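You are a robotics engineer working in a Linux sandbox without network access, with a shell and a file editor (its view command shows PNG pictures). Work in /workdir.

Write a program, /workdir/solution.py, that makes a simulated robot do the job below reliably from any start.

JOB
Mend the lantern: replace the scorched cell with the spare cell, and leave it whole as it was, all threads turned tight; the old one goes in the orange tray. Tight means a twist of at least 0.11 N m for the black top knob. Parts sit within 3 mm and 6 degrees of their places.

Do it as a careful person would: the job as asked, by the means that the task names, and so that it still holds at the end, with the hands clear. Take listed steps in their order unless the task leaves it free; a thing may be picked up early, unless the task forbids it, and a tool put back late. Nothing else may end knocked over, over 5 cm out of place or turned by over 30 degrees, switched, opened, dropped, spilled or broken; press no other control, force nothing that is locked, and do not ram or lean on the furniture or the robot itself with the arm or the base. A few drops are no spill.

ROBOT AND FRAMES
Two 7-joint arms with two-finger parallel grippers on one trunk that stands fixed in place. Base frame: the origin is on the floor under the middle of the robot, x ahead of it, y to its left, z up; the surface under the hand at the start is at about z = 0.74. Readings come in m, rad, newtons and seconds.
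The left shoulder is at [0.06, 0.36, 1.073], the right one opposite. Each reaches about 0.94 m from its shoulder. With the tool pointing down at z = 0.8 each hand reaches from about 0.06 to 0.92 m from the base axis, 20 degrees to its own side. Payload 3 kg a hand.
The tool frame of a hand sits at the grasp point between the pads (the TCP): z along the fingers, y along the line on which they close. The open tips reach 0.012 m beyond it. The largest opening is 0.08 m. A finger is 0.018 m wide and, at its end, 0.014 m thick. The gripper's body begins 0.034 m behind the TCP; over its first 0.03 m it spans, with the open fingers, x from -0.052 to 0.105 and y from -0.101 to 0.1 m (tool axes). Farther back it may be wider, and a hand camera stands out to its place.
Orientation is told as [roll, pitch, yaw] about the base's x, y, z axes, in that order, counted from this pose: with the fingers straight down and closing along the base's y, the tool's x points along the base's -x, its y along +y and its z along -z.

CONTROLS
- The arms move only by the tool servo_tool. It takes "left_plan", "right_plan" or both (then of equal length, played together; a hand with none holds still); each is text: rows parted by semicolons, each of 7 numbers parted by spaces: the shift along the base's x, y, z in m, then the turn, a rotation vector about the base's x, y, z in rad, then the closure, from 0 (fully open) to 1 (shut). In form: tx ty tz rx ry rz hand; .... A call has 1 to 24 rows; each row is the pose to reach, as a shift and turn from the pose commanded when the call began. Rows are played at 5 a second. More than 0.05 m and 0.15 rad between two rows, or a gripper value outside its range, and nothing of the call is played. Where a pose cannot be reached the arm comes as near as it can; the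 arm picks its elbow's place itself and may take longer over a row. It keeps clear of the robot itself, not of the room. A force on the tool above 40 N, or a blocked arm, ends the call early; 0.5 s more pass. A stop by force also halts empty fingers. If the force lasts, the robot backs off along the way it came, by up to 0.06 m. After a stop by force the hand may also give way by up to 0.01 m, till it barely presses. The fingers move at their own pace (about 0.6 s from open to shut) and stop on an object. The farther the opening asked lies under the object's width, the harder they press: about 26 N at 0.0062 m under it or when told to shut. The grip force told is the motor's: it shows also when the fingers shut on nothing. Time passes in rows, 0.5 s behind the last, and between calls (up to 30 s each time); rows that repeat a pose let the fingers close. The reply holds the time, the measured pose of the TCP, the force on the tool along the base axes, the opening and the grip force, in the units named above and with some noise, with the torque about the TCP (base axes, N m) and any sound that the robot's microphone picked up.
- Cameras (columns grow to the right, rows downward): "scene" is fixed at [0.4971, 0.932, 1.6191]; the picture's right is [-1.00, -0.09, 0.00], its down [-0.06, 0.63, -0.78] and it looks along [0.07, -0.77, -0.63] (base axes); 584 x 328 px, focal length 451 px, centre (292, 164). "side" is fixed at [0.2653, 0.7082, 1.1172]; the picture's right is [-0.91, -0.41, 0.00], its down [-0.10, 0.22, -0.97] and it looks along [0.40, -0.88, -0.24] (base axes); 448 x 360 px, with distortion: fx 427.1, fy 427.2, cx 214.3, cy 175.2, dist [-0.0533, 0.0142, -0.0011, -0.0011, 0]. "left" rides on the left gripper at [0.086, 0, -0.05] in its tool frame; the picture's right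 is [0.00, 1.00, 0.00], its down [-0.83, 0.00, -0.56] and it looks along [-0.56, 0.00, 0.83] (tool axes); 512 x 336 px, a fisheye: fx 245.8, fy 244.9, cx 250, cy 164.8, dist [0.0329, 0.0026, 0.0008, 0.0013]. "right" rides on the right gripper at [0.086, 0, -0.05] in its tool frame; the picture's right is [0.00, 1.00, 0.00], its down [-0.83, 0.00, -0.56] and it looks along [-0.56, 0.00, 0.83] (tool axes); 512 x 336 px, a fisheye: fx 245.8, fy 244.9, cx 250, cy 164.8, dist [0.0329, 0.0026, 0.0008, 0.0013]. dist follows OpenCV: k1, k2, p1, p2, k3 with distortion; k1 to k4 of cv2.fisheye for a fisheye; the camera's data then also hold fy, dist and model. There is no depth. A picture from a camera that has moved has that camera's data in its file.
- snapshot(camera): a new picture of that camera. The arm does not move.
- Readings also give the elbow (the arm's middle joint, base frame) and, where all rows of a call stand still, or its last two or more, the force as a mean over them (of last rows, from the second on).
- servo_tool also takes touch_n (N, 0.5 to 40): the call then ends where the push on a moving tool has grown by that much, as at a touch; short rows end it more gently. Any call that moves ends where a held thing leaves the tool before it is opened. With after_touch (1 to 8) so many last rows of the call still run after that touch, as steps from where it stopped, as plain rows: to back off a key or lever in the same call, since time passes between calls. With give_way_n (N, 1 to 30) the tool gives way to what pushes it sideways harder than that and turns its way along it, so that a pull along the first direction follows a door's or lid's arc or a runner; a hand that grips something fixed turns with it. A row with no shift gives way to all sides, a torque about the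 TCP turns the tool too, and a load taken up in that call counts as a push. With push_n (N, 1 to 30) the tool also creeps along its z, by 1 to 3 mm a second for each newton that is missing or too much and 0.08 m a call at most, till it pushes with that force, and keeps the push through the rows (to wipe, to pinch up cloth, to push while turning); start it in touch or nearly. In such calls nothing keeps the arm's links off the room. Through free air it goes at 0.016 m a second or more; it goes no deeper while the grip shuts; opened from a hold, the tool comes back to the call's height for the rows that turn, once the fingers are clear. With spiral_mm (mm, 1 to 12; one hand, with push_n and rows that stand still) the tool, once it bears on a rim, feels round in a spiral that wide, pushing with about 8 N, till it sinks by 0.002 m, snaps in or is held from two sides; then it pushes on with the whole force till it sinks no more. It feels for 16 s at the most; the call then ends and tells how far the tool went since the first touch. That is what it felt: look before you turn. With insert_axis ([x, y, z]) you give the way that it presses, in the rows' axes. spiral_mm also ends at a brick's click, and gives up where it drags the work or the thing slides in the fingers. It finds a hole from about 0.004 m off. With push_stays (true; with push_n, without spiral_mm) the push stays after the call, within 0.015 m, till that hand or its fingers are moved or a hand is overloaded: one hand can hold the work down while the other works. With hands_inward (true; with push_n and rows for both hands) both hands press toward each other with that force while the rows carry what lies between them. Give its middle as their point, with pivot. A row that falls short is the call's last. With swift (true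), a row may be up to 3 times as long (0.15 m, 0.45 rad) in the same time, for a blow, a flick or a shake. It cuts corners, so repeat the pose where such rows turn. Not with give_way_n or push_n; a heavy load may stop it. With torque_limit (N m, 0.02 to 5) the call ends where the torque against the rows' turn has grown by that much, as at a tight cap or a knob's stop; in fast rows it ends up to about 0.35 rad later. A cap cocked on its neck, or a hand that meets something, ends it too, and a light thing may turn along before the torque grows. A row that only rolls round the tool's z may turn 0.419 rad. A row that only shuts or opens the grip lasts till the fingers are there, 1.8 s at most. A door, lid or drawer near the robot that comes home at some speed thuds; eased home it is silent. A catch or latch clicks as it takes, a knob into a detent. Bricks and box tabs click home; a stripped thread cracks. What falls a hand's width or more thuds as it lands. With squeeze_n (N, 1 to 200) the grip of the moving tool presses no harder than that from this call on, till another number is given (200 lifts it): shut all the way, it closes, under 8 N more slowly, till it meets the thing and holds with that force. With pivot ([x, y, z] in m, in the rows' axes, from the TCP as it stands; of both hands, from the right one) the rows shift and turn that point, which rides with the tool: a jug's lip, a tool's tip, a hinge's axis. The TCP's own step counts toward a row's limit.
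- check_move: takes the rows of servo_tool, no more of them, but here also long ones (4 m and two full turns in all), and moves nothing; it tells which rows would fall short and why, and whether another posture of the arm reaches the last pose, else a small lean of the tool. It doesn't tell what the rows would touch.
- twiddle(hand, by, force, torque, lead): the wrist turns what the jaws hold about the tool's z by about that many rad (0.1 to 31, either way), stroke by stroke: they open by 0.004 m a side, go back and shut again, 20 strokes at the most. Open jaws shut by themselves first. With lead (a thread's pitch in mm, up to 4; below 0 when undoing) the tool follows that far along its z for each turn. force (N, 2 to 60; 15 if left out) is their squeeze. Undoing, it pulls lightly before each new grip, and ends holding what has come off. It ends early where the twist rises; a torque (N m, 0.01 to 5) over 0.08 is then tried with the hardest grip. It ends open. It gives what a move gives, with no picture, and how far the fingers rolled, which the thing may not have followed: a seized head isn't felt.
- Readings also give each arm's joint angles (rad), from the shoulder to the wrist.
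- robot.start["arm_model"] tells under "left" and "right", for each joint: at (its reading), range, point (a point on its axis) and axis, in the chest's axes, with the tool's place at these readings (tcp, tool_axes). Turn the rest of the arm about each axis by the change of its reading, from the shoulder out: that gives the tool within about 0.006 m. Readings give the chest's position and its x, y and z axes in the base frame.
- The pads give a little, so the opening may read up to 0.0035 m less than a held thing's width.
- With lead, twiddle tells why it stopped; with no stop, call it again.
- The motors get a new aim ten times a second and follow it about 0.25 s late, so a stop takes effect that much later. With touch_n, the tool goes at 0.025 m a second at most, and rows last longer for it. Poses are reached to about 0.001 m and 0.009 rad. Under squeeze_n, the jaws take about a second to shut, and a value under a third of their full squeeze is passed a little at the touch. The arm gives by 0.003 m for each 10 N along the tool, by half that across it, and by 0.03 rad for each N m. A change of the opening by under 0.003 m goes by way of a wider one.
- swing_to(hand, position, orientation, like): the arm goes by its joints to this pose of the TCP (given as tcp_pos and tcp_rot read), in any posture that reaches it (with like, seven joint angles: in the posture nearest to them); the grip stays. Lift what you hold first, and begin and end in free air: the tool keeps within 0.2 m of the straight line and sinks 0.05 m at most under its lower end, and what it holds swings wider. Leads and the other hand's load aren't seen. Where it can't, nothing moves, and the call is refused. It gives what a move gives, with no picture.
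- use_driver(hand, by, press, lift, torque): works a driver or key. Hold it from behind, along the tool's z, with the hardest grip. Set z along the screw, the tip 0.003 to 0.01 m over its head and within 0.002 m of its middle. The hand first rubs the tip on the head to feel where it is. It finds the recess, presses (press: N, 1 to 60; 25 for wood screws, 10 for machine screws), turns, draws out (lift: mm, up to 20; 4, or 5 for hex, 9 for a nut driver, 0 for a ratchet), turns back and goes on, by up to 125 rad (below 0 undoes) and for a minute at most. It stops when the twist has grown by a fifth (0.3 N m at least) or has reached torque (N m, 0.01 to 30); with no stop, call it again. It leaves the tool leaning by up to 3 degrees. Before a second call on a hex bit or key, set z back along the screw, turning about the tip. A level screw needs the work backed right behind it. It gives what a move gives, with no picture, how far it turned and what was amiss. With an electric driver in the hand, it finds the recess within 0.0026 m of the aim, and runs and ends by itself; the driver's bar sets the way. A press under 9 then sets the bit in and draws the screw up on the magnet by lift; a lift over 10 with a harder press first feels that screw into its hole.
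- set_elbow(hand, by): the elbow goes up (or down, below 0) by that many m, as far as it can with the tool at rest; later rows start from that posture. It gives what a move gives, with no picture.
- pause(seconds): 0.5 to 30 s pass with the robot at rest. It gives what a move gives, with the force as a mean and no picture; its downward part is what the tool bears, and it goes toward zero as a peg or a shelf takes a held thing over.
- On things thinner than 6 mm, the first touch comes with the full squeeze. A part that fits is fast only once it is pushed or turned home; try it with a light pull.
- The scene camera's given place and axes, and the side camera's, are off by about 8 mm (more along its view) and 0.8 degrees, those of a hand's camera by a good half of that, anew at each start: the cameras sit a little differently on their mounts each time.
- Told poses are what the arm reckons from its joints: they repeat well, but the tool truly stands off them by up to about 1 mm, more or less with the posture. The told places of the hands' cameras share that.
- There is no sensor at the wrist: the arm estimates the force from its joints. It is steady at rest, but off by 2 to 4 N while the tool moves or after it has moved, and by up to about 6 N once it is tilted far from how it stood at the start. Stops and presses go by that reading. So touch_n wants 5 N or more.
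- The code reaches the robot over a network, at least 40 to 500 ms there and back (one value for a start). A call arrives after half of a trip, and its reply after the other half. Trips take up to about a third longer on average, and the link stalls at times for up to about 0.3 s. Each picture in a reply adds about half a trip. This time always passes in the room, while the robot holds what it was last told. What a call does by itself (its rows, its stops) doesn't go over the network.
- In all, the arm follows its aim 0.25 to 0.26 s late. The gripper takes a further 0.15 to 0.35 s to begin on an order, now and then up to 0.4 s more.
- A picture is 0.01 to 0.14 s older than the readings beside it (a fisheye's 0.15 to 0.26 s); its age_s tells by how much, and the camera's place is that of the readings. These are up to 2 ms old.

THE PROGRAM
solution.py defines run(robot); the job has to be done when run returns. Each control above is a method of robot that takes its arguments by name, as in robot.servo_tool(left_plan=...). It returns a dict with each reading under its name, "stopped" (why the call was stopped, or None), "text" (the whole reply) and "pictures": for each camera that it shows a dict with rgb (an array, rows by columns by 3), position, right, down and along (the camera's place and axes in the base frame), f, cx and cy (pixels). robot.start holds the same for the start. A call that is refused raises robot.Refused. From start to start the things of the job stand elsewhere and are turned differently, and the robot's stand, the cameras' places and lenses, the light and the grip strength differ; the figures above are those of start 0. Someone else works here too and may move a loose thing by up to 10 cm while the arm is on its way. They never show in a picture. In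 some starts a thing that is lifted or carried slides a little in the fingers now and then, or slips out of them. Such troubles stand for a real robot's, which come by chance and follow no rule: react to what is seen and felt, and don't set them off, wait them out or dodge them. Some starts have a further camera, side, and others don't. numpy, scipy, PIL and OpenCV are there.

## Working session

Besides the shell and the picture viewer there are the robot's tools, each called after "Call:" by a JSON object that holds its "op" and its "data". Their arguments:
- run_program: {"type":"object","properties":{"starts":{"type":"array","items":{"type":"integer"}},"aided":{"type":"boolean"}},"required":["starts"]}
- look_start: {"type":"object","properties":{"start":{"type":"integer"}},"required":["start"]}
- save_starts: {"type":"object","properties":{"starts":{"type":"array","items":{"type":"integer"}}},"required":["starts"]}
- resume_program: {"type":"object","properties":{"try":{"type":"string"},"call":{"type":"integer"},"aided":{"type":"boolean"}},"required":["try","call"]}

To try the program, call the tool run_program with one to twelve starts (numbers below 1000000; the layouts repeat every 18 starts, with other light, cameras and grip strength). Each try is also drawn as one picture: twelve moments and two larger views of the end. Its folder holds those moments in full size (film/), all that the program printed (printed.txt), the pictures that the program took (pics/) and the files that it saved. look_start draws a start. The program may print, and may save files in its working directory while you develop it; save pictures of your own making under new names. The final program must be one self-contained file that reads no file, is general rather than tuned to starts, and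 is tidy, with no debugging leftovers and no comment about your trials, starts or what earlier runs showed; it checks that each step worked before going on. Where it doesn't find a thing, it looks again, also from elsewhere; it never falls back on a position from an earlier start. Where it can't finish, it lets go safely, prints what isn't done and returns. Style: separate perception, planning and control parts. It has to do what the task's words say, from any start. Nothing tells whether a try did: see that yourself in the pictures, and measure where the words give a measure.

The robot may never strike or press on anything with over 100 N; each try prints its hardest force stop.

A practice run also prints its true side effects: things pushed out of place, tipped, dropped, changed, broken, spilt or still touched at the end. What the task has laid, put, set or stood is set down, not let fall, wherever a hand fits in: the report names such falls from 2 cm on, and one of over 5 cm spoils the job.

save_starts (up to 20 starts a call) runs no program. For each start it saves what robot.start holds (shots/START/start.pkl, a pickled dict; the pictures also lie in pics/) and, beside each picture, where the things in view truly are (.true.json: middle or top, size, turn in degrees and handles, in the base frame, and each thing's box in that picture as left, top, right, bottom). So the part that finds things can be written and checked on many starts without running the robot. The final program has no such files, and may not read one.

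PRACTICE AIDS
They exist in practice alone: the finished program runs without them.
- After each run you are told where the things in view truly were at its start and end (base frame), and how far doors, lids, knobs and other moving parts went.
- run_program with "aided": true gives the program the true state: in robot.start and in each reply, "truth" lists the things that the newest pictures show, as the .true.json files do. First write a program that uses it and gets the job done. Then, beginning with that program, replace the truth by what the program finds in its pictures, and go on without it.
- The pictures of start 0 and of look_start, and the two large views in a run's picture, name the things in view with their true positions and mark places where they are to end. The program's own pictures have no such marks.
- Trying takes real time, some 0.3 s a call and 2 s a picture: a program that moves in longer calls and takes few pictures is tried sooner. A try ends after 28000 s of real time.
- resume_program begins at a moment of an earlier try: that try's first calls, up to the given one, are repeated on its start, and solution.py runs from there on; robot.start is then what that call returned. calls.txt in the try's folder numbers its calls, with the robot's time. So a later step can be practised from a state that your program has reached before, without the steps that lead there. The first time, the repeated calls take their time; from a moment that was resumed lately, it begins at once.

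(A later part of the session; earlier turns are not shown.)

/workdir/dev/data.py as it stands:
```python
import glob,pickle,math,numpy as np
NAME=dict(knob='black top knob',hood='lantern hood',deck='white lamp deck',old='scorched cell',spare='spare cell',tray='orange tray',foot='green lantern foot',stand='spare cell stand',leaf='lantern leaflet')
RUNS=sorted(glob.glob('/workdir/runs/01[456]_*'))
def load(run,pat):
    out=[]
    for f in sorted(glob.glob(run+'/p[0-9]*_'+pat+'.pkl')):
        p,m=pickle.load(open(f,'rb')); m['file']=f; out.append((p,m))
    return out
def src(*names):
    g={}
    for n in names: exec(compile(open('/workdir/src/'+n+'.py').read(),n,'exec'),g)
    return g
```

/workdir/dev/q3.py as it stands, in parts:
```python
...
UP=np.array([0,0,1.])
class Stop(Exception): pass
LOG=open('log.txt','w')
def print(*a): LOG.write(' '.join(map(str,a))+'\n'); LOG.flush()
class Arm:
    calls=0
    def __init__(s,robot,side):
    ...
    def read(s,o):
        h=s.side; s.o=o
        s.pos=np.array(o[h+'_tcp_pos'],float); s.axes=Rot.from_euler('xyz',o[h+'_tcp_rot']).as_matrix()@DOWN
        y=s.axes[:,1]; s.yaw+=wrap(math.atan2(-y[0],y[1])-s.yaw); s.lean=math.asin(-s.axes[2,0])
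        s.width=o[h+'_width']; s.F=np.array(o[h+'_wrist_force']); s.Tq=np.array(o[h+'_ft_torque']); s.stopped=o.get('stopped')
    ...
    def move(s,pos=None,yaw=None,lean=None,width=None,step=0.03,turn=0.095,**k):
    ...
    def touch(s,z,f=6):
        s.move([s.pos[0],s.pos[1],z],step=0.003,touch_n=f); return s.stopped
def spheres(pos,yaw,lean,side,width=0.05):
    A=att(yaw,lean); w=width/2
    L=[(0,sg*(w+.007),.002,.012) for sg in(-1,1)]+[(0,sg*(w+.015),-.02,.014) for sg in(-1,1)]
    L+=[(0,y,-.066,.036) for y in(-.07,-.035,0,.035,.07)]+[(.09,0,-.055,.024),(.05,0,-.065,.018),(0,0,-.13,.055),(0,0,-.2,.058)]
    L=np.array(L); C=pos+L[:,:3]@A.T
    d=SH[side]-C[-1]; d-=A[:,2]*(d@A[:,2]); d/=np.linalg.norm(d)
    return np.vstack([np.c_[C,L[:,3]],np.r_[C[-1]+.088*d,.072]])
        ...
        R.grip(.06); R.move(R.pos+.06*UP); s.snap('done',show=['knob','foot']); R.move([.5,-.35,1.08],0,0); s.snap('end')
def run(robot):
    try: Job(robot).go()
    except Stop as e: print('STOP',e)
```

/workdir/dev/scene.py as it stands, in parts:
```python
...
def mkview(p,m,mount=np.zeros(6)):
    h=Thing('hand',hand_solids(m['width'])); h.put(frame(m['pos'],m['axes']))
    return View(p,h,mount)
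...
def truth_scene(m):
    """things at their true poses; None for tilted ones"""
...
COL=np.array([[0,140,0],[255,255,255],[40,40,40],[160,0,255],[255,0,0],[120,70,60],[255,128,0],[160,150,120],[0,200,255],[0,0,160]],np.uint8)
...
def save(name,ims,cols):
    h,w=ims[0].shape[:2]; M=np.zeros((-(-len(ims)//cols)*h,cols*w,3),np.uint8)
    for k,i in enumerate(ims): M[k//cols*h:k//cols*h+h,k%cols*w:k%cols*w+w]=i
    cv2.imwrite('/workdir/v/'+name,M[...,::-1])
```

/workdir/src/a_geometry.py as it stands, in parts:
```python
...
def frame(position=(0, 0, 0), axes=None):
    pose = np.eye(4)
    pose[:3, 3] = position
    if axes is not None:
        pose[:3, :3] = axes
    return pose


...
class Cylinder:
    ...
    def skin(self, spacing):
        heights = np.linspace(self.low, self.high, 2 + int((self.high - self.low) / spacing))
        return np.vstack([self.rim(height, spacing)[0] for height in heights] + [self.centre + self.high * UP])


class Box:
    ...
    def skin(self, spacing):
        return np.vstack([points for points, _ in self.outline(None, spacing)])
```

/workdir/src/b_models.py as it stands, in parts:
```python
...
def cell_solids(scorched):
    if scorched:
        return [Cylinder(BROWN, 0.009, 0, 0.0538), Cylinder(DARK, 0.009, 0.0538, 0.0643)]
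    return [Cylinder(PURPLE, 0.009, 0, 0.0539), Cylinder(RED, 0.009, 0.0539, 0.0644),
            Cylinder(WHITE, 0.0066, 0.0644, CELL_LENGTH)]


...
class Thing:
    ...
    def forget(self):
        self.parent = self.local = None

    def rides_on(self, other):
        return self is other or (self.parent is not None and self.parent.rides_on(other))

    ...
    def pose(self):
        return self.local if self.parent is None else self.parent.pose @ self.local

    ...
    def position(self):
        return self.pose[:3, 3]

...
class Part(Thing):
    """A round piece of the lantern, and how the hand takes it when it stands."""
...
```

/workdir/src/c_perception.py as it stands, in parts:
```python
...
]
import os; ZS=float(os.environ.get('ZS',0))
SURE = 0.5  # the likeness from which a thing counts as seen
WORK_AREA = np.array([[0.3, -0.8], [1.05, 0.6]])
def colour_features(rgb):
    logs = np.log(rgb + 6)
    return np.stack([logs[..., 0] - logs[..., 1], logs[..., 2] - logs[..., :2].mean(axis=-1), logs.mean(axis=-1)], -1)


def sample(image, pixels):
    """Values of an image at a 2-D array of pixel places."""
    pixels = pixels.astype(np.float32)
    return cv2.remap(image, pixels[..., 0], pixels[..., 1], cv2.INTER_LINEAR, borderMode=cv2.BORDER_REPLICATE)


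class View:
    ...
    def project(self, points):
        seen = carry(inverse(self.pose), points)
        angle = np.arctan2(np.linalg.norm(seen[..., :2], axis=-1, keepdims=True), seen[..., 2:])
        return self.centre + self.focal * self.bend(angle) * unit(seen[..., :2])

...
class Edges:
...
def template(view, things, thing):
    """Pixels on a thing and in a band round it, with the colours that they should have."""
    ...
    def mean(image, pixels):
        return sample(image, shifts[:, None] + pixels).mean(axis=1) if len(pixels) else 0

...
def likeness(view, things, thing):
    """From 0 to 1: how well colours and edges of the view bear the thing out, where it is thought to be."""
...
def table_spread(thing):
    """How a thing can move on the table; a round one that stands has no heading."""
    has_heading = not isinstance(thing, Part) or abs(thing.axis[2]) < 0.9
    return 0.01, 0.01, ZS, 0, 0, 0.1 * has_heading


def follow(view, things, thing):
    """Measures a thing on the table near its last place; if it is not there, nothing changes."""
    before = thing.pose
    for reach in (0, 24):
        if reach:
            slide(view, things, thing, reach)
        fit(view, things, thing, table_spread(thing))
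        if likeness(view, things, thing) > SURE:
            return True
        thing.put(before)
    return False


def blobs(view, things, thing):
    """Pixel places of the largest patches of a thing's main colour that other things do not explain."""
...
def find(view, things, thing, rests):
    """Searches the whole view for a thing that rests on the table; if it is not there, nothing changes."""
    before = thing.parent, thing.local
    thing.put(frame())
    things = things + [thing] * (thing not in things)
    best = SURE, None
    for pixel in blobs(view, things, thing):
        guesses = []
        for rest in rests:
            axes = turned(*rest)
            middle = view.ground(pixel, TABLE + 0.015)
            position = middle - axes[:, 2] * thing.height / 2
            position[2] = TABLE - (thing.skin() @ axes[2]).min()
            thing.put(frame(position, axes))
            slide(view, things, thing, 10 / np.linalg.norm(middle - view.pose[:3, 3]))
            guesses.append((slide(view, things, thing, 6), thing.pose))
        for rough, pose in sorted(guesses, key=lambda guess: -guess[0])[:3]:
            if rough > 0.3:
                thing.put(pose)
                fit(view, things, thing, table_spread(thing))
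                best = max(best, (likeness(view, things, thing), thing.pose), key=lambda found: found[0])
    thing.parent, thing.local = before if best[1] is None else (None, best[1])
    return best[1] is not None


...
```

```bash
cd /workdir; export OMP_NUM_THREADS=1 OPENBLAS_NUM_THREADS=1; python3 - <<'E'
s=open('src/c_perception.py').read()
s=s.replace("0.01, 0.01, ZS,","0.01, 0.01, 0.0004,").replace("import os; ZS=float(os.environ.get('ZS',0))\n","")
s=s.replace('''    before = thing.pose
    for reach in (0, 24):
        if reach:''','''    before = thing.pose
    for reach in (0, 24):
        thing.put(resting(thing, before))
        if reach:''').replace('''            return True
        thing.put(before)
    return False


def blobs''','''            return True
    thing.put(before)
    return False


def blobs''')
s=s.replace('''            position = middle - axes[:, 2] * thing.height / 2
            position[2] = TABLE - (thing.skin() @ axes[2]).min()
            thing.put(frame(position, axes))
''','''            thing.put(resting(thing, frame(middle - axes[:, 2] * thing.height / 2, axes)))
''')
s=s.replace('''def follow(''','''def resting(thing, pose):
    """The pose, raised or lowered till the thing lies on the table."""
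    lowest = 0 if pose[2, 2] > 0.99 else (thing.skin() @ pose[2, :3]).min()
    return frame(UP * (TABLE - lowest - pose[2, 3])) @ pose


def follow(''')
open('src/c_perception.py','w').write(s)
E
cat > dev/t4.py <<'E'
from scene import *
import time
M=pickle.load(open('/workdir/dev/mounts6.pkl','rb'))
def one(r):
    out=[]
    def tst(v,th,t,P,rests,tag):
        t0=time.time(); keep=t.parent,t.local; t.forget(); th=[x for x in th if x.known and (x.parent is None or x.parent.known or x.parent is t)]
        ok=find(v,th,t,rests)
        if ok:
            lk=likeness(v,th+[t]*(t not in th),t); e=np.linalg.norm(t.middle-P)*1e3 if P is not None else -1
            out.append((tag,r[-11:],round(lk,2),round(e,1),round(math.degrees(t.tilt)),round(math.degrees(t.yaw)),t.position.round(2)[:2].tolist(),time.time()-t0))
        else: out.append((tag,r[-11:],0,None,0,0,0,time.time()-t0))
        t.parent,t.local=keep
    for p,m in load(r,'survey*'):
        T=truth_scene(load(r,'calib4')[0][1]); v=mkview(p,m); th=list(T.values())
        tst(v,[x for x in th if x.rides_on(T['foot'])],T['foot'],T['foot'].middle,T['foot'].rests,'lantern')
        for k in('spare','tray'): tst(v,th,T[k],T[k].middle,T[k].rests[:1] if k=='spare' else T[k].rests,k)
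    for p,m in load(r,'survey1')+load(r,'calib2'):
        T=truth_scene(load(r,'calib4')[0][1]); v=mkview(p,m,M[r]); th=list(T.values())
        for k in('knob','hood','deck','old'):
            t=Part(k,T[k].solids[:],None,.001,0); t.solids=truth_scene(m)[k].solids; tst(v,th,t,None,T[k].rests,'false_'+k)
    for p,m in load(r,'overview'):
        T=truth_scene(m); v=mkview(p,m,M[r]); th=list(T.values())
        for k in('knob','hood','deck','spare'): tst(v,th,T[k],T[k].middle,T[k].rests,'ov_'+k)
    for p,m in load(r,'lost*')+load(r,'tray_done'):
        T=truth_scene(m); v=mkview(p,m,M[r] if m['side']=='right' else np.zeros(6)); th=list(T.values())
        if 'old' not in T:
            t=Part('old',cell_solids(True),None,.001,0); tst(v,th,t,np.array(m['all'][NAME['old']]['centre']),t.rests,'lying_'+m['file'][-8:-4]+m['side'])
    return out
if __name__=='__main__':
    from multiprocessing import Pool
    with Pool(2) as pool: R=sum(pool.map(one,RUNS[:22]),[])
    for tag in dict.fromkeys(x[0] for x in R):
        X=[x for x in R if x[0]==tag]; g=[x for x in X if x[3] is not None]
        print(tag,len(g),'/',len(X),'time %.1f'%np.mean([x[-1] for x in X]),'lk',np.percentile([x[2] for x in g],[0,10,50]).round(2) if g else '','err',np.percentile([x[3] for x in g],[50,90,100]).round(1) if g else '')
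        for x in g:
            if x[3]<0 or x[3]>15 or (tag.startswith('ov') and x[4]): print('    ',x[1:-1])
        if not tag.startswith('false'): print('     missed',[x[1][-7:] for x in X if x[3] is None])
E
time python3 dev/t4.py
```

```text
lantern 44 / 44 time 1.7 lk [0.73 0.77 0.82] err [ 5.6 10.4 14.3]
     missed []
spare 38 / 44 time 0.1 lk [0.55 0.57 0.65] err [ 6.5 11.9 16.4]
     ('/014_start9', 0.55, np.float64(15.7), 0, 0, [0.82, -0.37])
     ('015_start14', 0.71, np.float64(16.4), 0, 0, [0.56, -0.28])
     ('016_start14', 0.65, np.float64(16.2), 0, 0, [0.56, -0.28])
     missed ['_start1', 'start14', 'start14', 'start15', 'start17', 'start19']
tray 43 / 44 time 0.4 lk [0.58 0.68 0.77] err [ 7.4 13.2 38. ]
     ('015_start14', 0.79, np.float64(16.6), 0, 89, [0.84, 0.09])
     ('/015_start2', 0.72, np.float64(23.4), 0, 90, [0.83, 0.15])
     ('016_start21', 0.76, np.float64(38.0), 0, 0, [0.92, 0.03])
     missed ['start16']
false_knob 3 / 44 time 0.2 lk [0.59 0.6  0.63] err [-1. -1. -1.]
     ('016_start14', 0.63, -1, 90, 90, [0.32, -0.29])
     ('016_start15', 0.59, -1, 90, 47, [0.62, -0.21])
     ('016_start16', 0.66, -1, 0, 0, [0.32, -0.32])
false_hood 9 / 44 time 0.4 lk [0.52 0.53 0.55] err [-1. -1. -1.]
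     ('/014_start9', 0.63, -1, 90, -179, [1.02, 0.43])
     ('015_start13', 0.54, -1, 90, 90, [0.98, 0.51])
     ('/015_start2', 0.55, -1, 90, 117, [0.98, 0.51])
     ('/015_start4', 0.52, -1, 90, 116, [0.97, 0.51])
     ('/015_start7', 0.56, -1, 90, 89, [0.98, 0.41])
     ('/015_start8', 0.59, -1, 90, 90, [0.99, 0.36])
     ('016_start16', 0.56, -1, 90, 89, [0.97, 0.32])
     ('016_start17', 0.55, -1, 90, 139, [0.99, 0.42])
     ('016_start20', 0.53, -1, 90, 90, [0.97, 0.52])
false_deck 4 / 44 time 0.3 lk [0.51 0.51 0.52] err [-1. -1. -1.]
     ('/014_start9', 0.55, -1, 118, -150, [1.02, 0.43])
     ('015_start14', 0.52, -1, 118, -150, [1.0, 0.43])
     ('/015_start4', 0.51, -1, 118, -150, [0.99, 0.53])
     ('016_start14', 0.53, -1, 118, -150, [1.0, 0.43])
false_old 0 / 44 time 0.1 lk  err 
lying_doneleft 1 / 7 time 0.1 lk [0.54 0.54 0.54] err [13. 13. 13.]
     missed ['start11', 'start13', '_start2', '_start3', 'start20', 'start21']
lying_doneright 0 / 12 time 0.1 lk  err 
     missed ['_start9', '_start1', 'start10', 'start12', 'start14', '_start7', '_start8', 'start14', 'start15', 'start16', 'start17', 'start19']
lying_ost0right 0 / 2 time 0.1 lk  err 
     missed ['start14', 'start14']
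lying_ost1right 0 / 2 time 0.1 lk  err 
     missed ['start14', 'start14']
lying_ost0left 3 / 3 time 0.4 lk [0.78 0.78 0.79] err [3.9 4.  4. ]
     missed []
lying_ost1left 3 / 3 time 0.4 lk [0.67 0.7  0.81] err [3.1 5.  5.5]
     missed []
ov_knob 3 / 7 time 0.2 lk [0.69 0.71 0.81] err [4.9 5.5 5.7]
     ('016_start16', 0.91, np.float64(5.7), 180, 180, [0.58, -0.48])
     ('016_start17', 0.69, np.float64(2.4), 180, 180, [0.54, -0.18])
     ('016_start19', 0.81, np.float64(4.9), 180, 180, [0.68, -0.02])
     missed ['start14', 'start15', 'start20', 'start21']
ov_hood 7 / 7 time 1.2 lk [0.85 0.87 0.9 ] err [1.4 2.5 2.7]
     missed []
ov_deck 7 / 7 time 0.6 lk [0.77 0.77 0.83] err [0.7 1.4 1.5]
     missed []
ov_spare 6 / 7 time 0.3 lk [0.56 0.59 0.66] err [1.3 2.1 2.7]
     missed ['start14']
real	1m27.297s
user	2m48.706s
sys	0m0.431s
```

```bash
cd /workdir; export OMP_NUM_THREADS=1 OPENBLAS_NUM_THREADS=1; cat > dev/t5.py <<'E'
from scene import *
M=pickle.load(open('/workdir/dev/mounts6.pkl','rb'))
ims=[]
for r in RUNS[14:]:
    for p,m in load(r,'overview'):
        T=truth_scene(m); v=mkview(p,m,M[r]); th=list(T.values()); t=T['knob']; u=v.project(t.middle).astype(int)
        ins,c,b=template(v,th,t)
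        if not len(ins): print(r,'hidden',u); continue
        F=colour_features(sample(v.rgb,ins[None]))[0]; print(r[-7:],u,np.median(F,0).round(2),'lk %.2f'%likeness(v,th,t),len(ins))
        im=np.pad((255*np.clip(v.rgb/255,0,1)**.7).astype(np.uint8),((40,40),(40,40),(0,0))); ims.append(cv2.resize(im[u[1]:u[1]+80,u[0]:u[0]+80],None,fx=3,fy=3))
p,m=load(RUNS[15],'overview')[0]; v=mkview(p,m); p2,m2=load(RUNS[15],'spare_over')[0]; v2=mkview(p2,m2)
A=[np.hstack([(255*np.clip(x.rgb/255,0,1)**.7).astype(np.uint8),COL[x.colours.argmax(0)]]) for x in(v,v2)]
row=np.hstack(ims[:8]); W=2048; out=np.zeros((240+336,W,3),np.uint8); out[:240,:row.shape[1]]=row; out[240:]=np.hstack(A); save('a.png',[out],1)
E
python3 dev/t5.py
```

```text
start14 [325 104] [ 0.   -0.01  4.24] lk 0.26 274
start15 [262  65] [-0.   -0.02  4.17] lk 0.00 289
start16 [ 93 129] [-0.01 -0.05  3.66] lk 0.90 203
start17 [251  99] [-0.01 -0.03  4.06] lk 0.67 293
start19 [335 177] [ 0.   -0.02  3.99] lk 0.78 214
start20 [331 114] [-0.01 -0.01  4.17] lk 0.39 264
start21 [319 113] [ 0.01 -0.02  4.31] lk 0.15 270
start25 [235 133] [-0.    0.    3.93] lk 0.57 273
_start4 [322 105] [ 0.01 -0.    4.33] lk 0.17 277
_start5 [249 101] [-0.01  0.01  4.03] lk 0.75 279
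```

View /workdir/v/a.png

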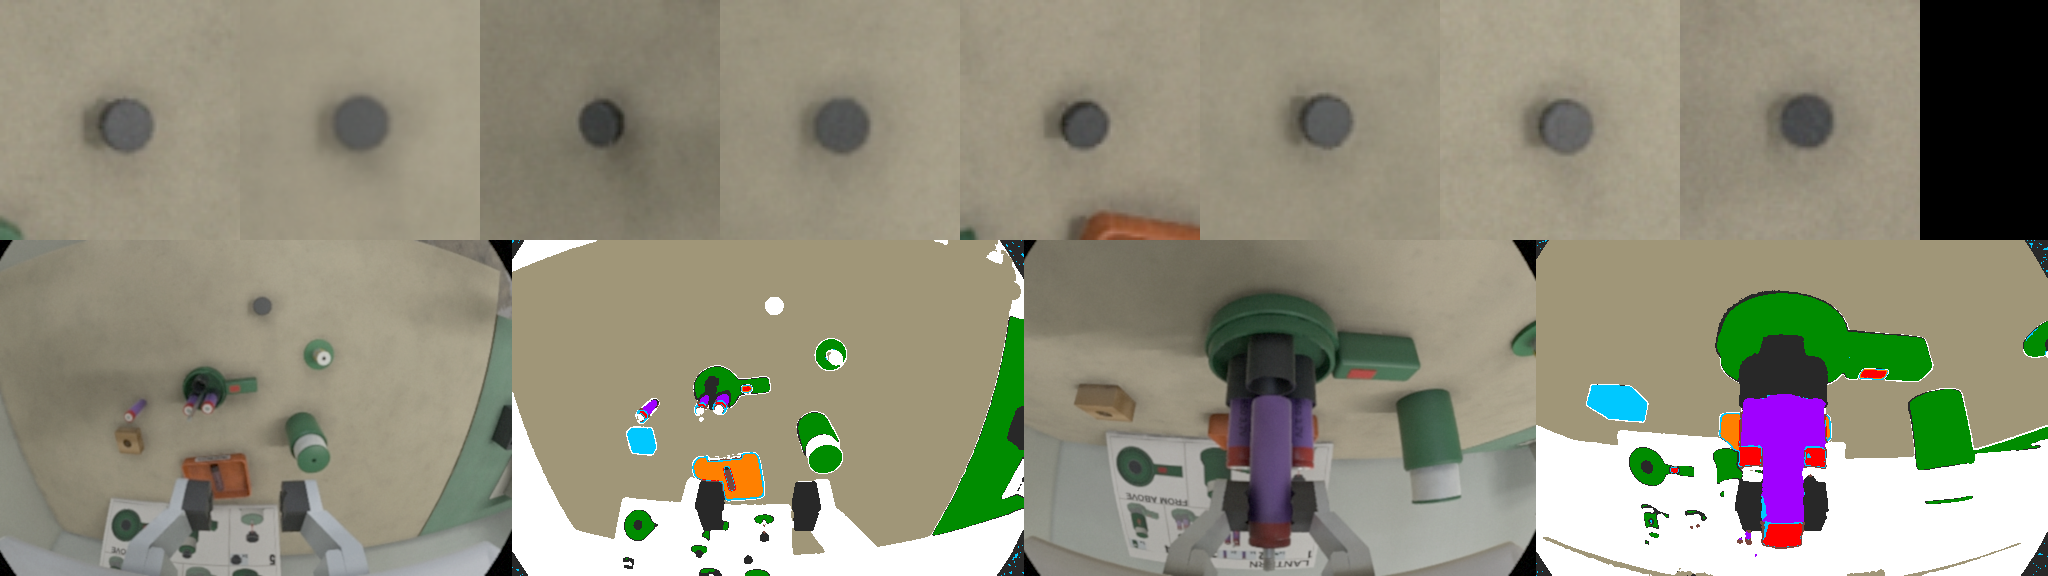

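```bash
cd /workdir; python3 - <<'E'
s=open('dev/q3.py').read()
s=s[:s.index('def spheres')].replace("LOG=open('log.txt','w')\ndef print(*a): LOG.write(' '.join(map(str,a))+'\\n'); LOG.flush()\n","")
s+='''
def run(robot):
    R=Arm(robot,'right')
    for yaw,x,L in ((0,.56,(0,-40,-50,-60,-70)),(0,.66,(25,35,45,55))):
        for l in L:
            l=math.radians(l); R.move([x,-.46,.85],yaw,l,width=.05); R.move([x,-.46,.83 if l>.5 else .80],yaw,l); st=R.touch(.745,6)
            print('lean',round(math.degrees(l)),'h %.1f'%((R.pos[2]-T)*1e3),'tips %.1f'%(12*math.cos(l)+9*abs(math.sin(l))),bool(st),R.F,R.Tq,round(math.degrees(R.lean),1))
            R.move([x,-.46,.85])
    R.move([.6,-.4,1.0],-1.3,0)
    for rows in ('0 0 0 0 0 1.5 1; 0 0 0 0 0 3 1; 0 0 0 0 0 4 1','0 0 0 0 0 1.5 1; 0 0 0 0 0 3 1; 0 0 0 0 0 -2.283 1','0 0 0 0 0 1.5 1; 0 0 0 0 0 3 1; 0 0 0 0 0 -3.0 1;0 0 0 0 0 -2.283 1'):
        print(robot.check_move(right_plan=rows)['text'])
'''
open('solution.py','w').write(s)
E
```

```text
(no output)
```

Call:
{"op": "run_program", "data": {"starts": [0]}}

```text
start 0: the program ran to its end; ended at 88 s after 52 calls; force stops 0; side effects: none; picture: runs/017_start0/film.png
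truly, at the start (base frame, m): green lantern foot middle [0.567, -0.096, 0.806], turned -142.0 degrees; spare cell middle [0.67, 0.0, 0.772], turned -13.0 degrees; lantern hood middle [0.546, -0.113, 0.809], turned -142.0 degrees; black top knob middle [0.546, -0.113, 0.874], turned -142.0 degrees; scrap top [0.83, 0.174, 0.744], turned -90.0 degrees; spare cell stand middle [0.73, -0.276, 0.752], turned -90.0 degrees; orange tray middle [0.83, 0.174, 0.754], turned -90.0 degrees
truly, at the end (base frame, m): green lantern foot middle [0.567, -0.096, 0.806], turned -142.0 degrees; spare cell middle [0.67, 0.0, 0.772], turned -13.0 degrees; lantern hood middle [0.546, -0.113, 0.809], turned -142.0 degrees; black top knob middle [0.546, -0.113, 0.874], turned -142.0 degrees; scrap top [0.83, 0.174, 0.744], turned -90.0 degrees; spare cell stand middle [0.73, -0.276, 0.752], turned -90.0 degrees; orange tray middle [0.83, 0.174, 0.754], turned -90.0 degrees; lantern leaflet middle [0.917, -0.163, 0.873], turned -102.0 degrees
lean 0 h 12.5 tips 12.0 True [ 1.3 -0.3 -0.3] [-0.03  0.19 -0.03] -0.0
lean -40 h 15.1 tips 15.0 True [1.1 0.2 1.2] [-0.01 -0.16 -0.03] -39.9
lean -50 h 14.9 tips 14.6 True [1.5 0.3 0.7] [-0.08 -0.2   0.  ] -50.1
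lean -60 h 22.6 tips 13.8 True [1.5 0.6 1.6] [-0.06 -0.33  0.16] -59.9
lean -70 h 33.4 tips 12.6 True [0.9 1.3 1.9] [ 0.01 -0.38  0.18] -69.8
lean 25 h 15.1 tips 14.7 True [ 0.6 -0.2 -0.6] [-0.11  0.08  0.03] 24.9
lean 35 h 15.2 tips 15.0 True [ 0.7  0.8 -1.4] [-0.24  0.03  0.08] 35.2
   REACH [ 0.6607 -0.4599  0.8334]
   REACH [ 0.6607 -0.4606  0.8273]
   REACH [ 0.6618 -0.4607  0.822 ]
   REACH [ 0.6616 -0.4607  0.8173]
   REACH [ 0.6621 -0.4617  0.8122]
   REACH [ 0.6629 -0.4618  0.8099]
lean 45 h 69.9 tips 14.8 False [ 0.6 -0.2 -2.7] [-0.17 -0.19  0.16] 43.9
   REACH [ 0.6604 -0.4599  0.8504]
   REACH [ 0.6608 -0.4601  0.8506]
   REACH [ 0.6608 -0.4603  0.846 ]
   REACH [ 0.6613 -0.4606  0.8435]
   REACH [ 0.6614 -0.4611  0.8382]
   REACH [ 0.6619 -0.4615  0.834 ]
   REACH [ 0.6626 -0.4612  0.8313]
   REACH [ 0.6626 -0.4616  0.8295]
   REACH [ 0.6633 -0.4614  0.8249]
   REACH [ 0.6634 -0.4615  0.8232]
lean 55 h 83.2 tips 14.3 False [ 0.3 -0.7 -0.8] [-0.1  -0.03  0.29] 44.9
every row is in reach
right hand would fall short: row 3 (row 3: joint 2, 7 at its end (1 is at the shoulder); short by 0.002 m and 0.593 rad; another posture of the arm reaches the last pose)
right hand would fall short: row 3, 4 (row 3: joint 2, 7 at its end (1 is at the shoulder); short by 0.001 m and 1.326 rad; another posture of the arm reaches the last pose)
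```

```bash
cd /workdir; wc -l src/*.py; sed -n '/^class Thing/,$p' src/b_models.py; sed -n '/^def likeness/,$p' src/c_perception.py
```

```text
  155 src/a_geometry.py
  126 src/b_models.py
  359 src/c_perception.py
  640 total
class Thing:
    """A rigid thing with its origin in the middle of its underside; it may ride on another one."""

    def __init__(self, name, solids, rests=((0, 0),)):
        self.name, self.solids = name, solids
        self.rests = rests  # the (yaw, tilt) pairs in which it can be found on the table
        self.parent = None
        self.local = None

    def put(self, pose, parent=None):
        self.parent = parent
        self.local = pose if parent is None else inverse(parent.pose) @ pose

    def forget(self):
        self.parent = self.local = None

    def rides_on(self, other):
        return self is other or (self.parent is not None and self.parent.rides_on(other))

    @property
    def known(self):
        return self.local is not None

    @property
    def pose(self):
        return self.local if self.parent is None else self.parent.pose @ self.local

    @property
    def position(self):
        return self.pose[:3, 3]

    @property
    def axis(self):
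        return self.pose[:3, 2]

    @property
    def yaw(self):
        return bearing(self.pose[:3, 0])

    @property
    def tilt(self):
        return math.acos(np.clip(self.axis[2], -1, 1))

    @property
    def middle(self):
        return self.position + self.axis * self.height / 2

    @property
    def height(self):
        return self.skin(1)[:, 2].max()

    def skin(self, spacing=0.008):
        """Points all over it, in its own frame."""
        return np.vstack([solid.skin(spacing) for solid in self.solids])


class Part(Thing):
    """A round piece of the lantern, and how the hand takes it when it stands."""

    def __init__(self, name, solids, seat, grip_height, opening, lean=0.0, fallen_tilt=math.pi / 2):
        lying = [(yaw, fallen_tilt) for yaw in np.arange(12) * math.tau / 12]
        super().__init__(name, solids, [(0, 0), (0, math.pi)] + lying)
        self.seat = seat  # its place in the frame of the foot
        self.grip_height, self.opening, self.lean = grip_height, opening, lean
        self.width = 2 * max(solid.radius for solid in solids if solid.high > grip_height)


def likeness(view, things, thing):
    """From 0 to 1: how well colours and edges of the view bear the thing out, where it is thought to be."""
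    inside, colours, band = template(view, things, thing)
    edges = Edges(view, things, thing, 2)
    if len(inside) < 12 or edges.expected < 15:
        return 0.0
    sharp = np.count_nonzero(np.abs(edges.errors(thing.pose)) < 1.3) / edges.expected
    return math.sqrt(max(0.0, agreement(view, inside, colours, band, np.zeros((1, 2)))[0]) * sharp)


def table_spread(thing):
    """How a thing can move on the table; a round one that stands has no heading."""
    has_heading = not isinstance(thing, Part) or abs(thing.axis[2]) < 0.9
    return 0.01, 0.01, 0.0004, 0, 0, 0.1 * has_heading


def resting(thing, pose):
    """The pose, raised or lowered till the thing lies on the table."""
    lowest = 0 if pose[2, 2] > 0.99 else (thing.skin() @ pose[2, :3]).min()
    return frame(UP * (TABLE - lowest - pose[2, 3])) @ pose


def follow(view, things, thing):
    """Measures a thing on the table near its last place; if it is not there, nothing changes."""
    before = thing.pose
    for reach in (0, 24):
        thing.put(resting(thing, before))
        if reach:
            slide(view, things, thing, reach)
        fit(view, things, thing, table_spread(thing))
        if likeness(view, things, thing) > SURE:
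            return True
    thing.put(before)
    return False


def blobs(view, things, thing):
    """Pixel places of the largest patches of a thing's main colour that other things do not explain."""
    others = [other for other in things if not other.rides_on(thing)]
    grid = np.stack(np.meshgrid(*(np.arange(0.0, size, 2) for size in view.size)), -1)
    colour = thing.solids[0].colour
    explained = view.cast(others, grid.reshape(-1, 2))[1].reshape(grid.shape[:2])
    places = view.ground(grid, TABLE + 0.02)[..., :2]
    chosen = ((sample(view.colours[colour], grid) > 0.5) & ((places > WORK_AREA[0]) & (places < WORK_AREA[1])).all(-1)
              & ~ndimage.binary_dilation(np.isin(explained, (colour, HIDDEN))))
    patches, count = ndimage.label(ndimage.binary_opening(chosen, np.ones((2, 2))))
    bare = sample(view.colours[BARE], grid) > 0.5
    ranked = []
    for patch in (patches == index + 1 for index in range(count)):
        around = ndimage.binary_dilation(patch, iterations=4) & ~patch
        if patch.sum() >= 6 and bare[around].mean() > 0.15:
            ranked.append((-patch.sum(), *grid[patch].mean(axis=0)))
    return [np.array(pixel) for _, *pixel in sorted(ranked)[:5]]


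def find(view, things, thing, rests):
    """Searches the whole view for a thing that rests on the table; if it is not there, nothing changes."""
    before = thing.parent, thing.local
    thing.put(frame())
    things = things + [thing] * (thing not in things)
    best = SURE, None
    for pixel in blobs(view, things, thing):
        guesses = []
        for rest in rests:
            axes = turned(*rest)
            middle = view.ground(pixel, TABLE + 0.015)
            thing.put(resting(thing, frame(middle - axes[:, 2] * thing.height / 2, axes)))
            slide(view, things, thing, 10 / np.linalg.norm(middle - view.pose[:3, 3]))
            guesses.append((slide(view, things, thing, 6), thing.pose))
        for rough, pose in sorted(guesses, key=lambda guess: -guess[0])[:3]:
            if rough > 0.3:
                thing.put(pose)
                fit(view, things, thing, table_spread(thing))
                best = max(best, (likeness(view, things, thing), thing.pose), key=lambda found: found[0])
    thing.parent, thing.local = before if best[1] is None else (None, best[1])
    return best[1] is not None


def fit_held(view, things, part):
    """Measures how a part sits between the fingers; if it cannot be made out, nothing changes."""
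    before = part.pose
    spread = 0.0015, 0.0005, 0.005, 0.002, 0.25 * part.height, 0
    for sag in (0, 0.005, 0.01, 0.015):
        part.put(frame(-sag * UP) @ before, part.parent)
        fit(view, things, part, spread, view.hand.pose[:3, :3], windows=(12, 6, 3, 2))
        if likeness(view, things, part) > SURE:
            return True
    part.put(before, part.parent)
    return False
```

```bash
cd /workdir && ls && ls src dev && cat src/a_geometry.py src/b_models.py
```

```text
crop.py
dev
ls_truth.py
mont.py
pics
pr.sh
runs
shots
solution.py
src
start0
topng.py
v
dev:
base.py
colours.pkl
data.py
dims.json
dims.py
dims_a.json
dims_b.json
e1.py
e2.py
e3.py
e4.py
e5.py
e6.py
e7.py
e8.py
e9.py
mounts.pkl
mounts6.pkl
mounts_a.pkl
mounts_b.pkl
q1.py
q2.py
q3.py
scene.py
slides.py
t1.py
t2.py
t3.py
t4.py
t5.py
zoom.py

src:
a_geometry.py
b_models.py
c_perception.py
"""Mend the lantern: swap its scorched cell for the spare one, and put the old one in the tray.

The file has five parts: geometry, the models of the things, perception, planning and control.
Lengths are in metres, angles in radians, and poses are 4 x 4 matrices in the robot's base frame.
"""
import itertools
import math

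import cv2
import numpy as np
from scipy import ndimage
from scipy.spatial import cKDTree
from scipy.spatial.transform import Rotation

# ======================================================================================
# Geometry
# ======================================================================================

TABLE = 0.74
UP = np.array([0.0, 0.0, 1.0])
FINGERS_DOWN = np.diag([-1.0, 1.0, -1.0])


def wrap(angle):
    return (angle + math.pi) % math.tau - math.pi


def heading(angle):
    return np.array([math.cos(angle), math.sin(angle), 0.0])


def bearing(vector):
    return math.atan2(vector[1], vector[0])


def unit(vectors):
    return vectors / np.maximum(np.linalg.norm(vectors, axis=-1, keepdims=True), 1e-12)


def frame(position=(0, 0, 0), axes=None):
    pose = np.eye(4)
    pose[:3, 3] = position
    if axes is not None:
        pose[:3, :3] = axes
    return pose


def turned(yaw, pitch=0.0):
    return Rotation.from_euler('yz', [pitch, yaw]).as_matrix()


def attitude(yaw, lean):
    """Axes of a hand that points down; a positive lean brings its camera side lower."""
    return turned(yaw, -lean) @ FINGERS_DOWN


def nudge(twist):
    """The small motion given by three shifts and a rotation vector."""
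    return frame(twist[:3], Rotation.from_rotvec(twist[3:6]).as_matrix())


def carry(pose, points):
    return np.asarray(points) @ pose[:3, :3].T + pose[:3, 3]


def inverse(pose):
    return frame(-pose[:3, :3].T @ pose[:3, 3], pose[:3, :3].T)


def solve(residuals, spread, softness, guess):
    """Improves a guess by robust Gauss-Newton steps; each unknown is expected to be 0 within its spread."""
    spread, guess = np.array(spread, float), guess.copy()
    free = np.flatnonzero(spread)
    prior = spread[free] ** -2
    for _ in range(4):
        error = residuals(guess)
        slopes = np.column_stack([(residuals(guess + 1e-5 * np.eye(len(guess))[i]) - error) / 1e-5 for i in free])
        weight = 0.1 / (softness ** 2 + error ** 2)  # neighbouring residuals repeat each other's errors
        guess[free] -= np.linalg.solve(slopes.T * weight @ slopes + np.diag(prior),
                                       slopes.T @ (weight * error) + prior * guess[free])
    return guess


def slab(origin, rays, low, high):
    """Distances at which rays enter and leave the space between two parallel planes."""
    rays = np.where(np.abs(rays) < 1e-9, 1e-9, rays)
    first, second = (low - origin) / rays, (high - origin) / rays
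    return np.minimum(first, second), np.maximum(first, second)


def line(start, end, spacing):
    """Points along a line, and its direction at each."""
    count = max(1, round(np.linalg.norm(end - start) / spacing))
    points = start + np.outer((np.arange(count) + 0.5) / count, end - start)
    return points, np.tile(unit(end - start), (count, 1))


class Cylinder:
    """A solid of one colour whose axis runs along z."""

    def __init__(self, colour, radius, low, high, centre=(0, 0, 0)):
        self.colour, self.radius, self.low, self.high = colour, radius, low, high
        self.centre = np.array(centre, float)

    def hit(self, origin, rays):
        origin = origin - self.centre
        flat = np.maximum(rays[:, 0] ** 2 + rays[:, 1] ** 2, 1e-12)
        middle = -(rays[:, :2] @ origin[:2]) / flat
        square = middle ** 2 - (origin[:2] @ origin[:2] - self.radius ** 2) / flat
        half = np.sqrt(np.maximum(square, 0))
        near, far = slab(origin[2], rays[:, 2], self.low, self.high)
        near, far = np.maximum(near, middle - half), np.minimum(far, middle + half)
        return np.where((square > 0) & (near < far) & (near > 0), near, np.inf)

    def rim(self, height, spacing):
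        angles = np.linspace(0, math.tau, max(8, round(math.tau * self.radius / spacing)), endpoint=False)
        outward = np.column_stack([np.cos(angles), np.sin(angles), 0 * angles])
        return self.centre + self.radius * outward + height * UP, np.cross(UP, outward)

    def outline(self, eye, spacing):
        """The curves that may show as edges from the eye."""
        curves = [self.rim(self.low, spacing), self.rim(self.high, spacing)]
        distance = np.linalg.norm((eye - self.centre)[:2])
        if distance > self.radius:
            for side in (-1, 1):
                angle = bearing(eye - self.centre) + side * math.acos(self.radius / distance)
                foot = self.centre + self.radius * heading(angle)
                curves.append(line(foot + self.low * UP, foot + self.high * UP, spacing))
        return curves

    def skin(self, spacing):
        heights = np.linspace(self.low, self.high, 2 + int((self.high - self.low) / spacing))
        return np.vstack([self.rim(height, spacing)[0] for height in heights] + [self.centre + self.high * UP])


class Box:
    """A solid of one colour between two corners."""

    def __init__(self, colour, corner, opposite):
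        self.colour = colour
        self.low, self.high = np.minimum(corner, opposite), np.maximum(corner, opposite)

    def hit(self, origin, rays):
        near, far = slab(origin, rays, self.low, self.high)
        near, far = near.max(axis=1), far.min(axis=1)
        return np.where((near < far) & (near > 0), near, np.inf)

    def outline(self, eye, spacing):
        corners = np.array(list(itertools.product(*zip(self.low, self.high))))
        return [line(a, b, spacing) for a, b in itertools.combinations(corners, 2) if np.count_nonzero(a - b) == 1]

    def skin(self, spacing):
        return np.vstack([points for points, _ in self.outline(None, spacing)])


# ======================================================================================
# Models of the things
# ======================================================================================

GREEN, WHITE, DARK, PURPLE, RED, BROWN, ORANGE, BARE, OTHER, HIDDEN = range(10)

CELL_LENGTH = 0.065
FLOOR = 0.014  # height of the foot's inner floor, on which cells and hood stand
SLEEVE_TOP = 0.042
ROD_TOP = 0.131
SLOTS = [0.017 * heading(math.radians(angle)) for angle in (30, 150, 270)]
TRAY_SIZE = np.array([0.128, 0.098, 0.027])
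TRAY_FLOOR = 0.004


def cell_solids(scorched):
    if scorched:
        return [Cylinder(BROWN, 0.009, 0, 0.0538), Cylinder(DARK, 0.009, 0.0538, 0.0643)]
    return [Cylinder(PURPLE, 0.009, 0, 0.0539), Cylinder(RED, 0.009, 0.0539, 0.0644),
            Cylinder(WHITE, 0.0066, 0.0644, CELL_LENGTH)]


def foot_solids():
    return [Cylinder(GREEN, 0.0399, 0.0012, 0.0136), Cylinder(GREEN, 0.0367, 0.0136, 0.0217),
            Box(GREEN, (-0.0911, -0.0103, 0.0005), (-0.036, 0.0103, 0.0241)),
            Box(RED, (-0.0621, -0.0049, 0.0241), (-0.0463, 0.0049, 0.0246)),
            Cylinder(WHITE, 0.0028, FLOOR, ROD_TOP)] + [Cylinder(DARK, 0.012, FLOOR, SLEEVE_TOP, slot) for slot in SLOTS]


def hood_solids():
    return [Cylinder(GREEN, 0.0319, 0, 0.0725), Cylinder(GREEN, 0.028, 0.0725, 0.0757),
            Cylinder(WHITE, 0.0259, 0.0757, 0.1064), Cylinder(GREEN, 0.0263, 0.1064, 0.1097)]


def deck_solids():
    return [Cylinder(GREEN, 0.027, 0, 0.0043), Cylinder(WHITE, 0.0109, 0.0043, 0.0343)]


def knob_solids():
    return [Cylinder(DARK, 0.0086, 0, 0.010), Cylinder(DARK, 0.015, 0.010, 0.0197)]


def tray_solids():
    x, y, height = TRAY_SIZE * (0.5, 0.5, 1)
    walls = [Box(ORANGE, (side * inner[0], side * inner[1], 0), (side * x, side * y, height))
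             for side in (-1, 1) for inner in ((x - 0.003, -y), (-x, y - 0.003))]
    return walls + [Box(ORANGE, (-x, -y, 0), (x, y, TRAY_FLOOR))]


def hand_solids(width):
    """What the hand hides from its own camera, in the tool frame."""
    solids = [Box(HIDDEN, (-0.032, -0.105, -0.1), (0.032, 0.105, -0.035))]
    for side in (-1, 1):
        for inner, outer, back, front in ((0, 0.0145, -0.010, 0.011), (0.006, 0.021, -0.021, -0.006),
                                          (0.011, 0.028, -0.036, -0.018)):
            solids.append(Box(HIDDEN, (-0.01, side * (width / 2 + inner), back), (0.01, side * (width / 2 + outer), front)))
    return solids


class Thing:
    """A rigid thing with its origin in the middle of its underside; it may ride on another one."""

    def __init__(self, name, solids, rests=((0, 0),)):
        self.name, self.solids = name, solids
        self.rests = rests  # the (yaw, tilt) pairs in which it can be found on the table
        self.parent = None
        self.local = None

    def put(self, pose, parent=None):
        self.parent = parent
        self.local = pose if parent is None else inverse(parent.pose) @ pose

    def forget(self):
        self.parent = self.local = None

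    def rides_on(self, other):
        return self is other or (self.parent is not None and self.parent.rides_on(other))

    @property
    def known(self):
        return self.local is not None

    @property
    def pose(self):
        return self.local if self.parent is None else self.parent.pose @ self.local

    @property
    def position(self):
        return self.pose[:3, 3]

    @property
    def axis(self):
        return self.pose[:3, 2]

    @property
    def yaw(self):
        return bearing(self.pose[:3, 0])

    @property
    def tilt(self):
        return math.acos(np.clip(self.axis[2], -1, 1))

    @property
    def middle(self):
        return self.position + self.axis * self.height / 2

    @property
    def height(self):
        return self.skin(1)[:, 2].max()

    def skin(self, spacing=0.008):
        """Points all over it, in its own frame."""
        return np.vstack([solid.skin(spacing) for solid in self.solids])


class Part(Thing):
    """A round piece of the lantern, and how the hand takes it when it stands."""

    def __init__(self, name, solids, seat, grip_height, opening, lean=0.0, fallen_tilt=math.pi / 2):
        lying = [(yaw, fallen_tilt) for yaw in np.arange(12) * math.tau / 12]
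        super().__init__(name, solids, [(0, 0), (0, math.pi)] + lying)
        self.seat = seat  # its place in the frame of the foot
        self.grip_height, self.opening, self.lean = grip_height, opening, lean
        self.width = 2 * max(solid.radius for solid in solids if solid.high > grip_height)
```

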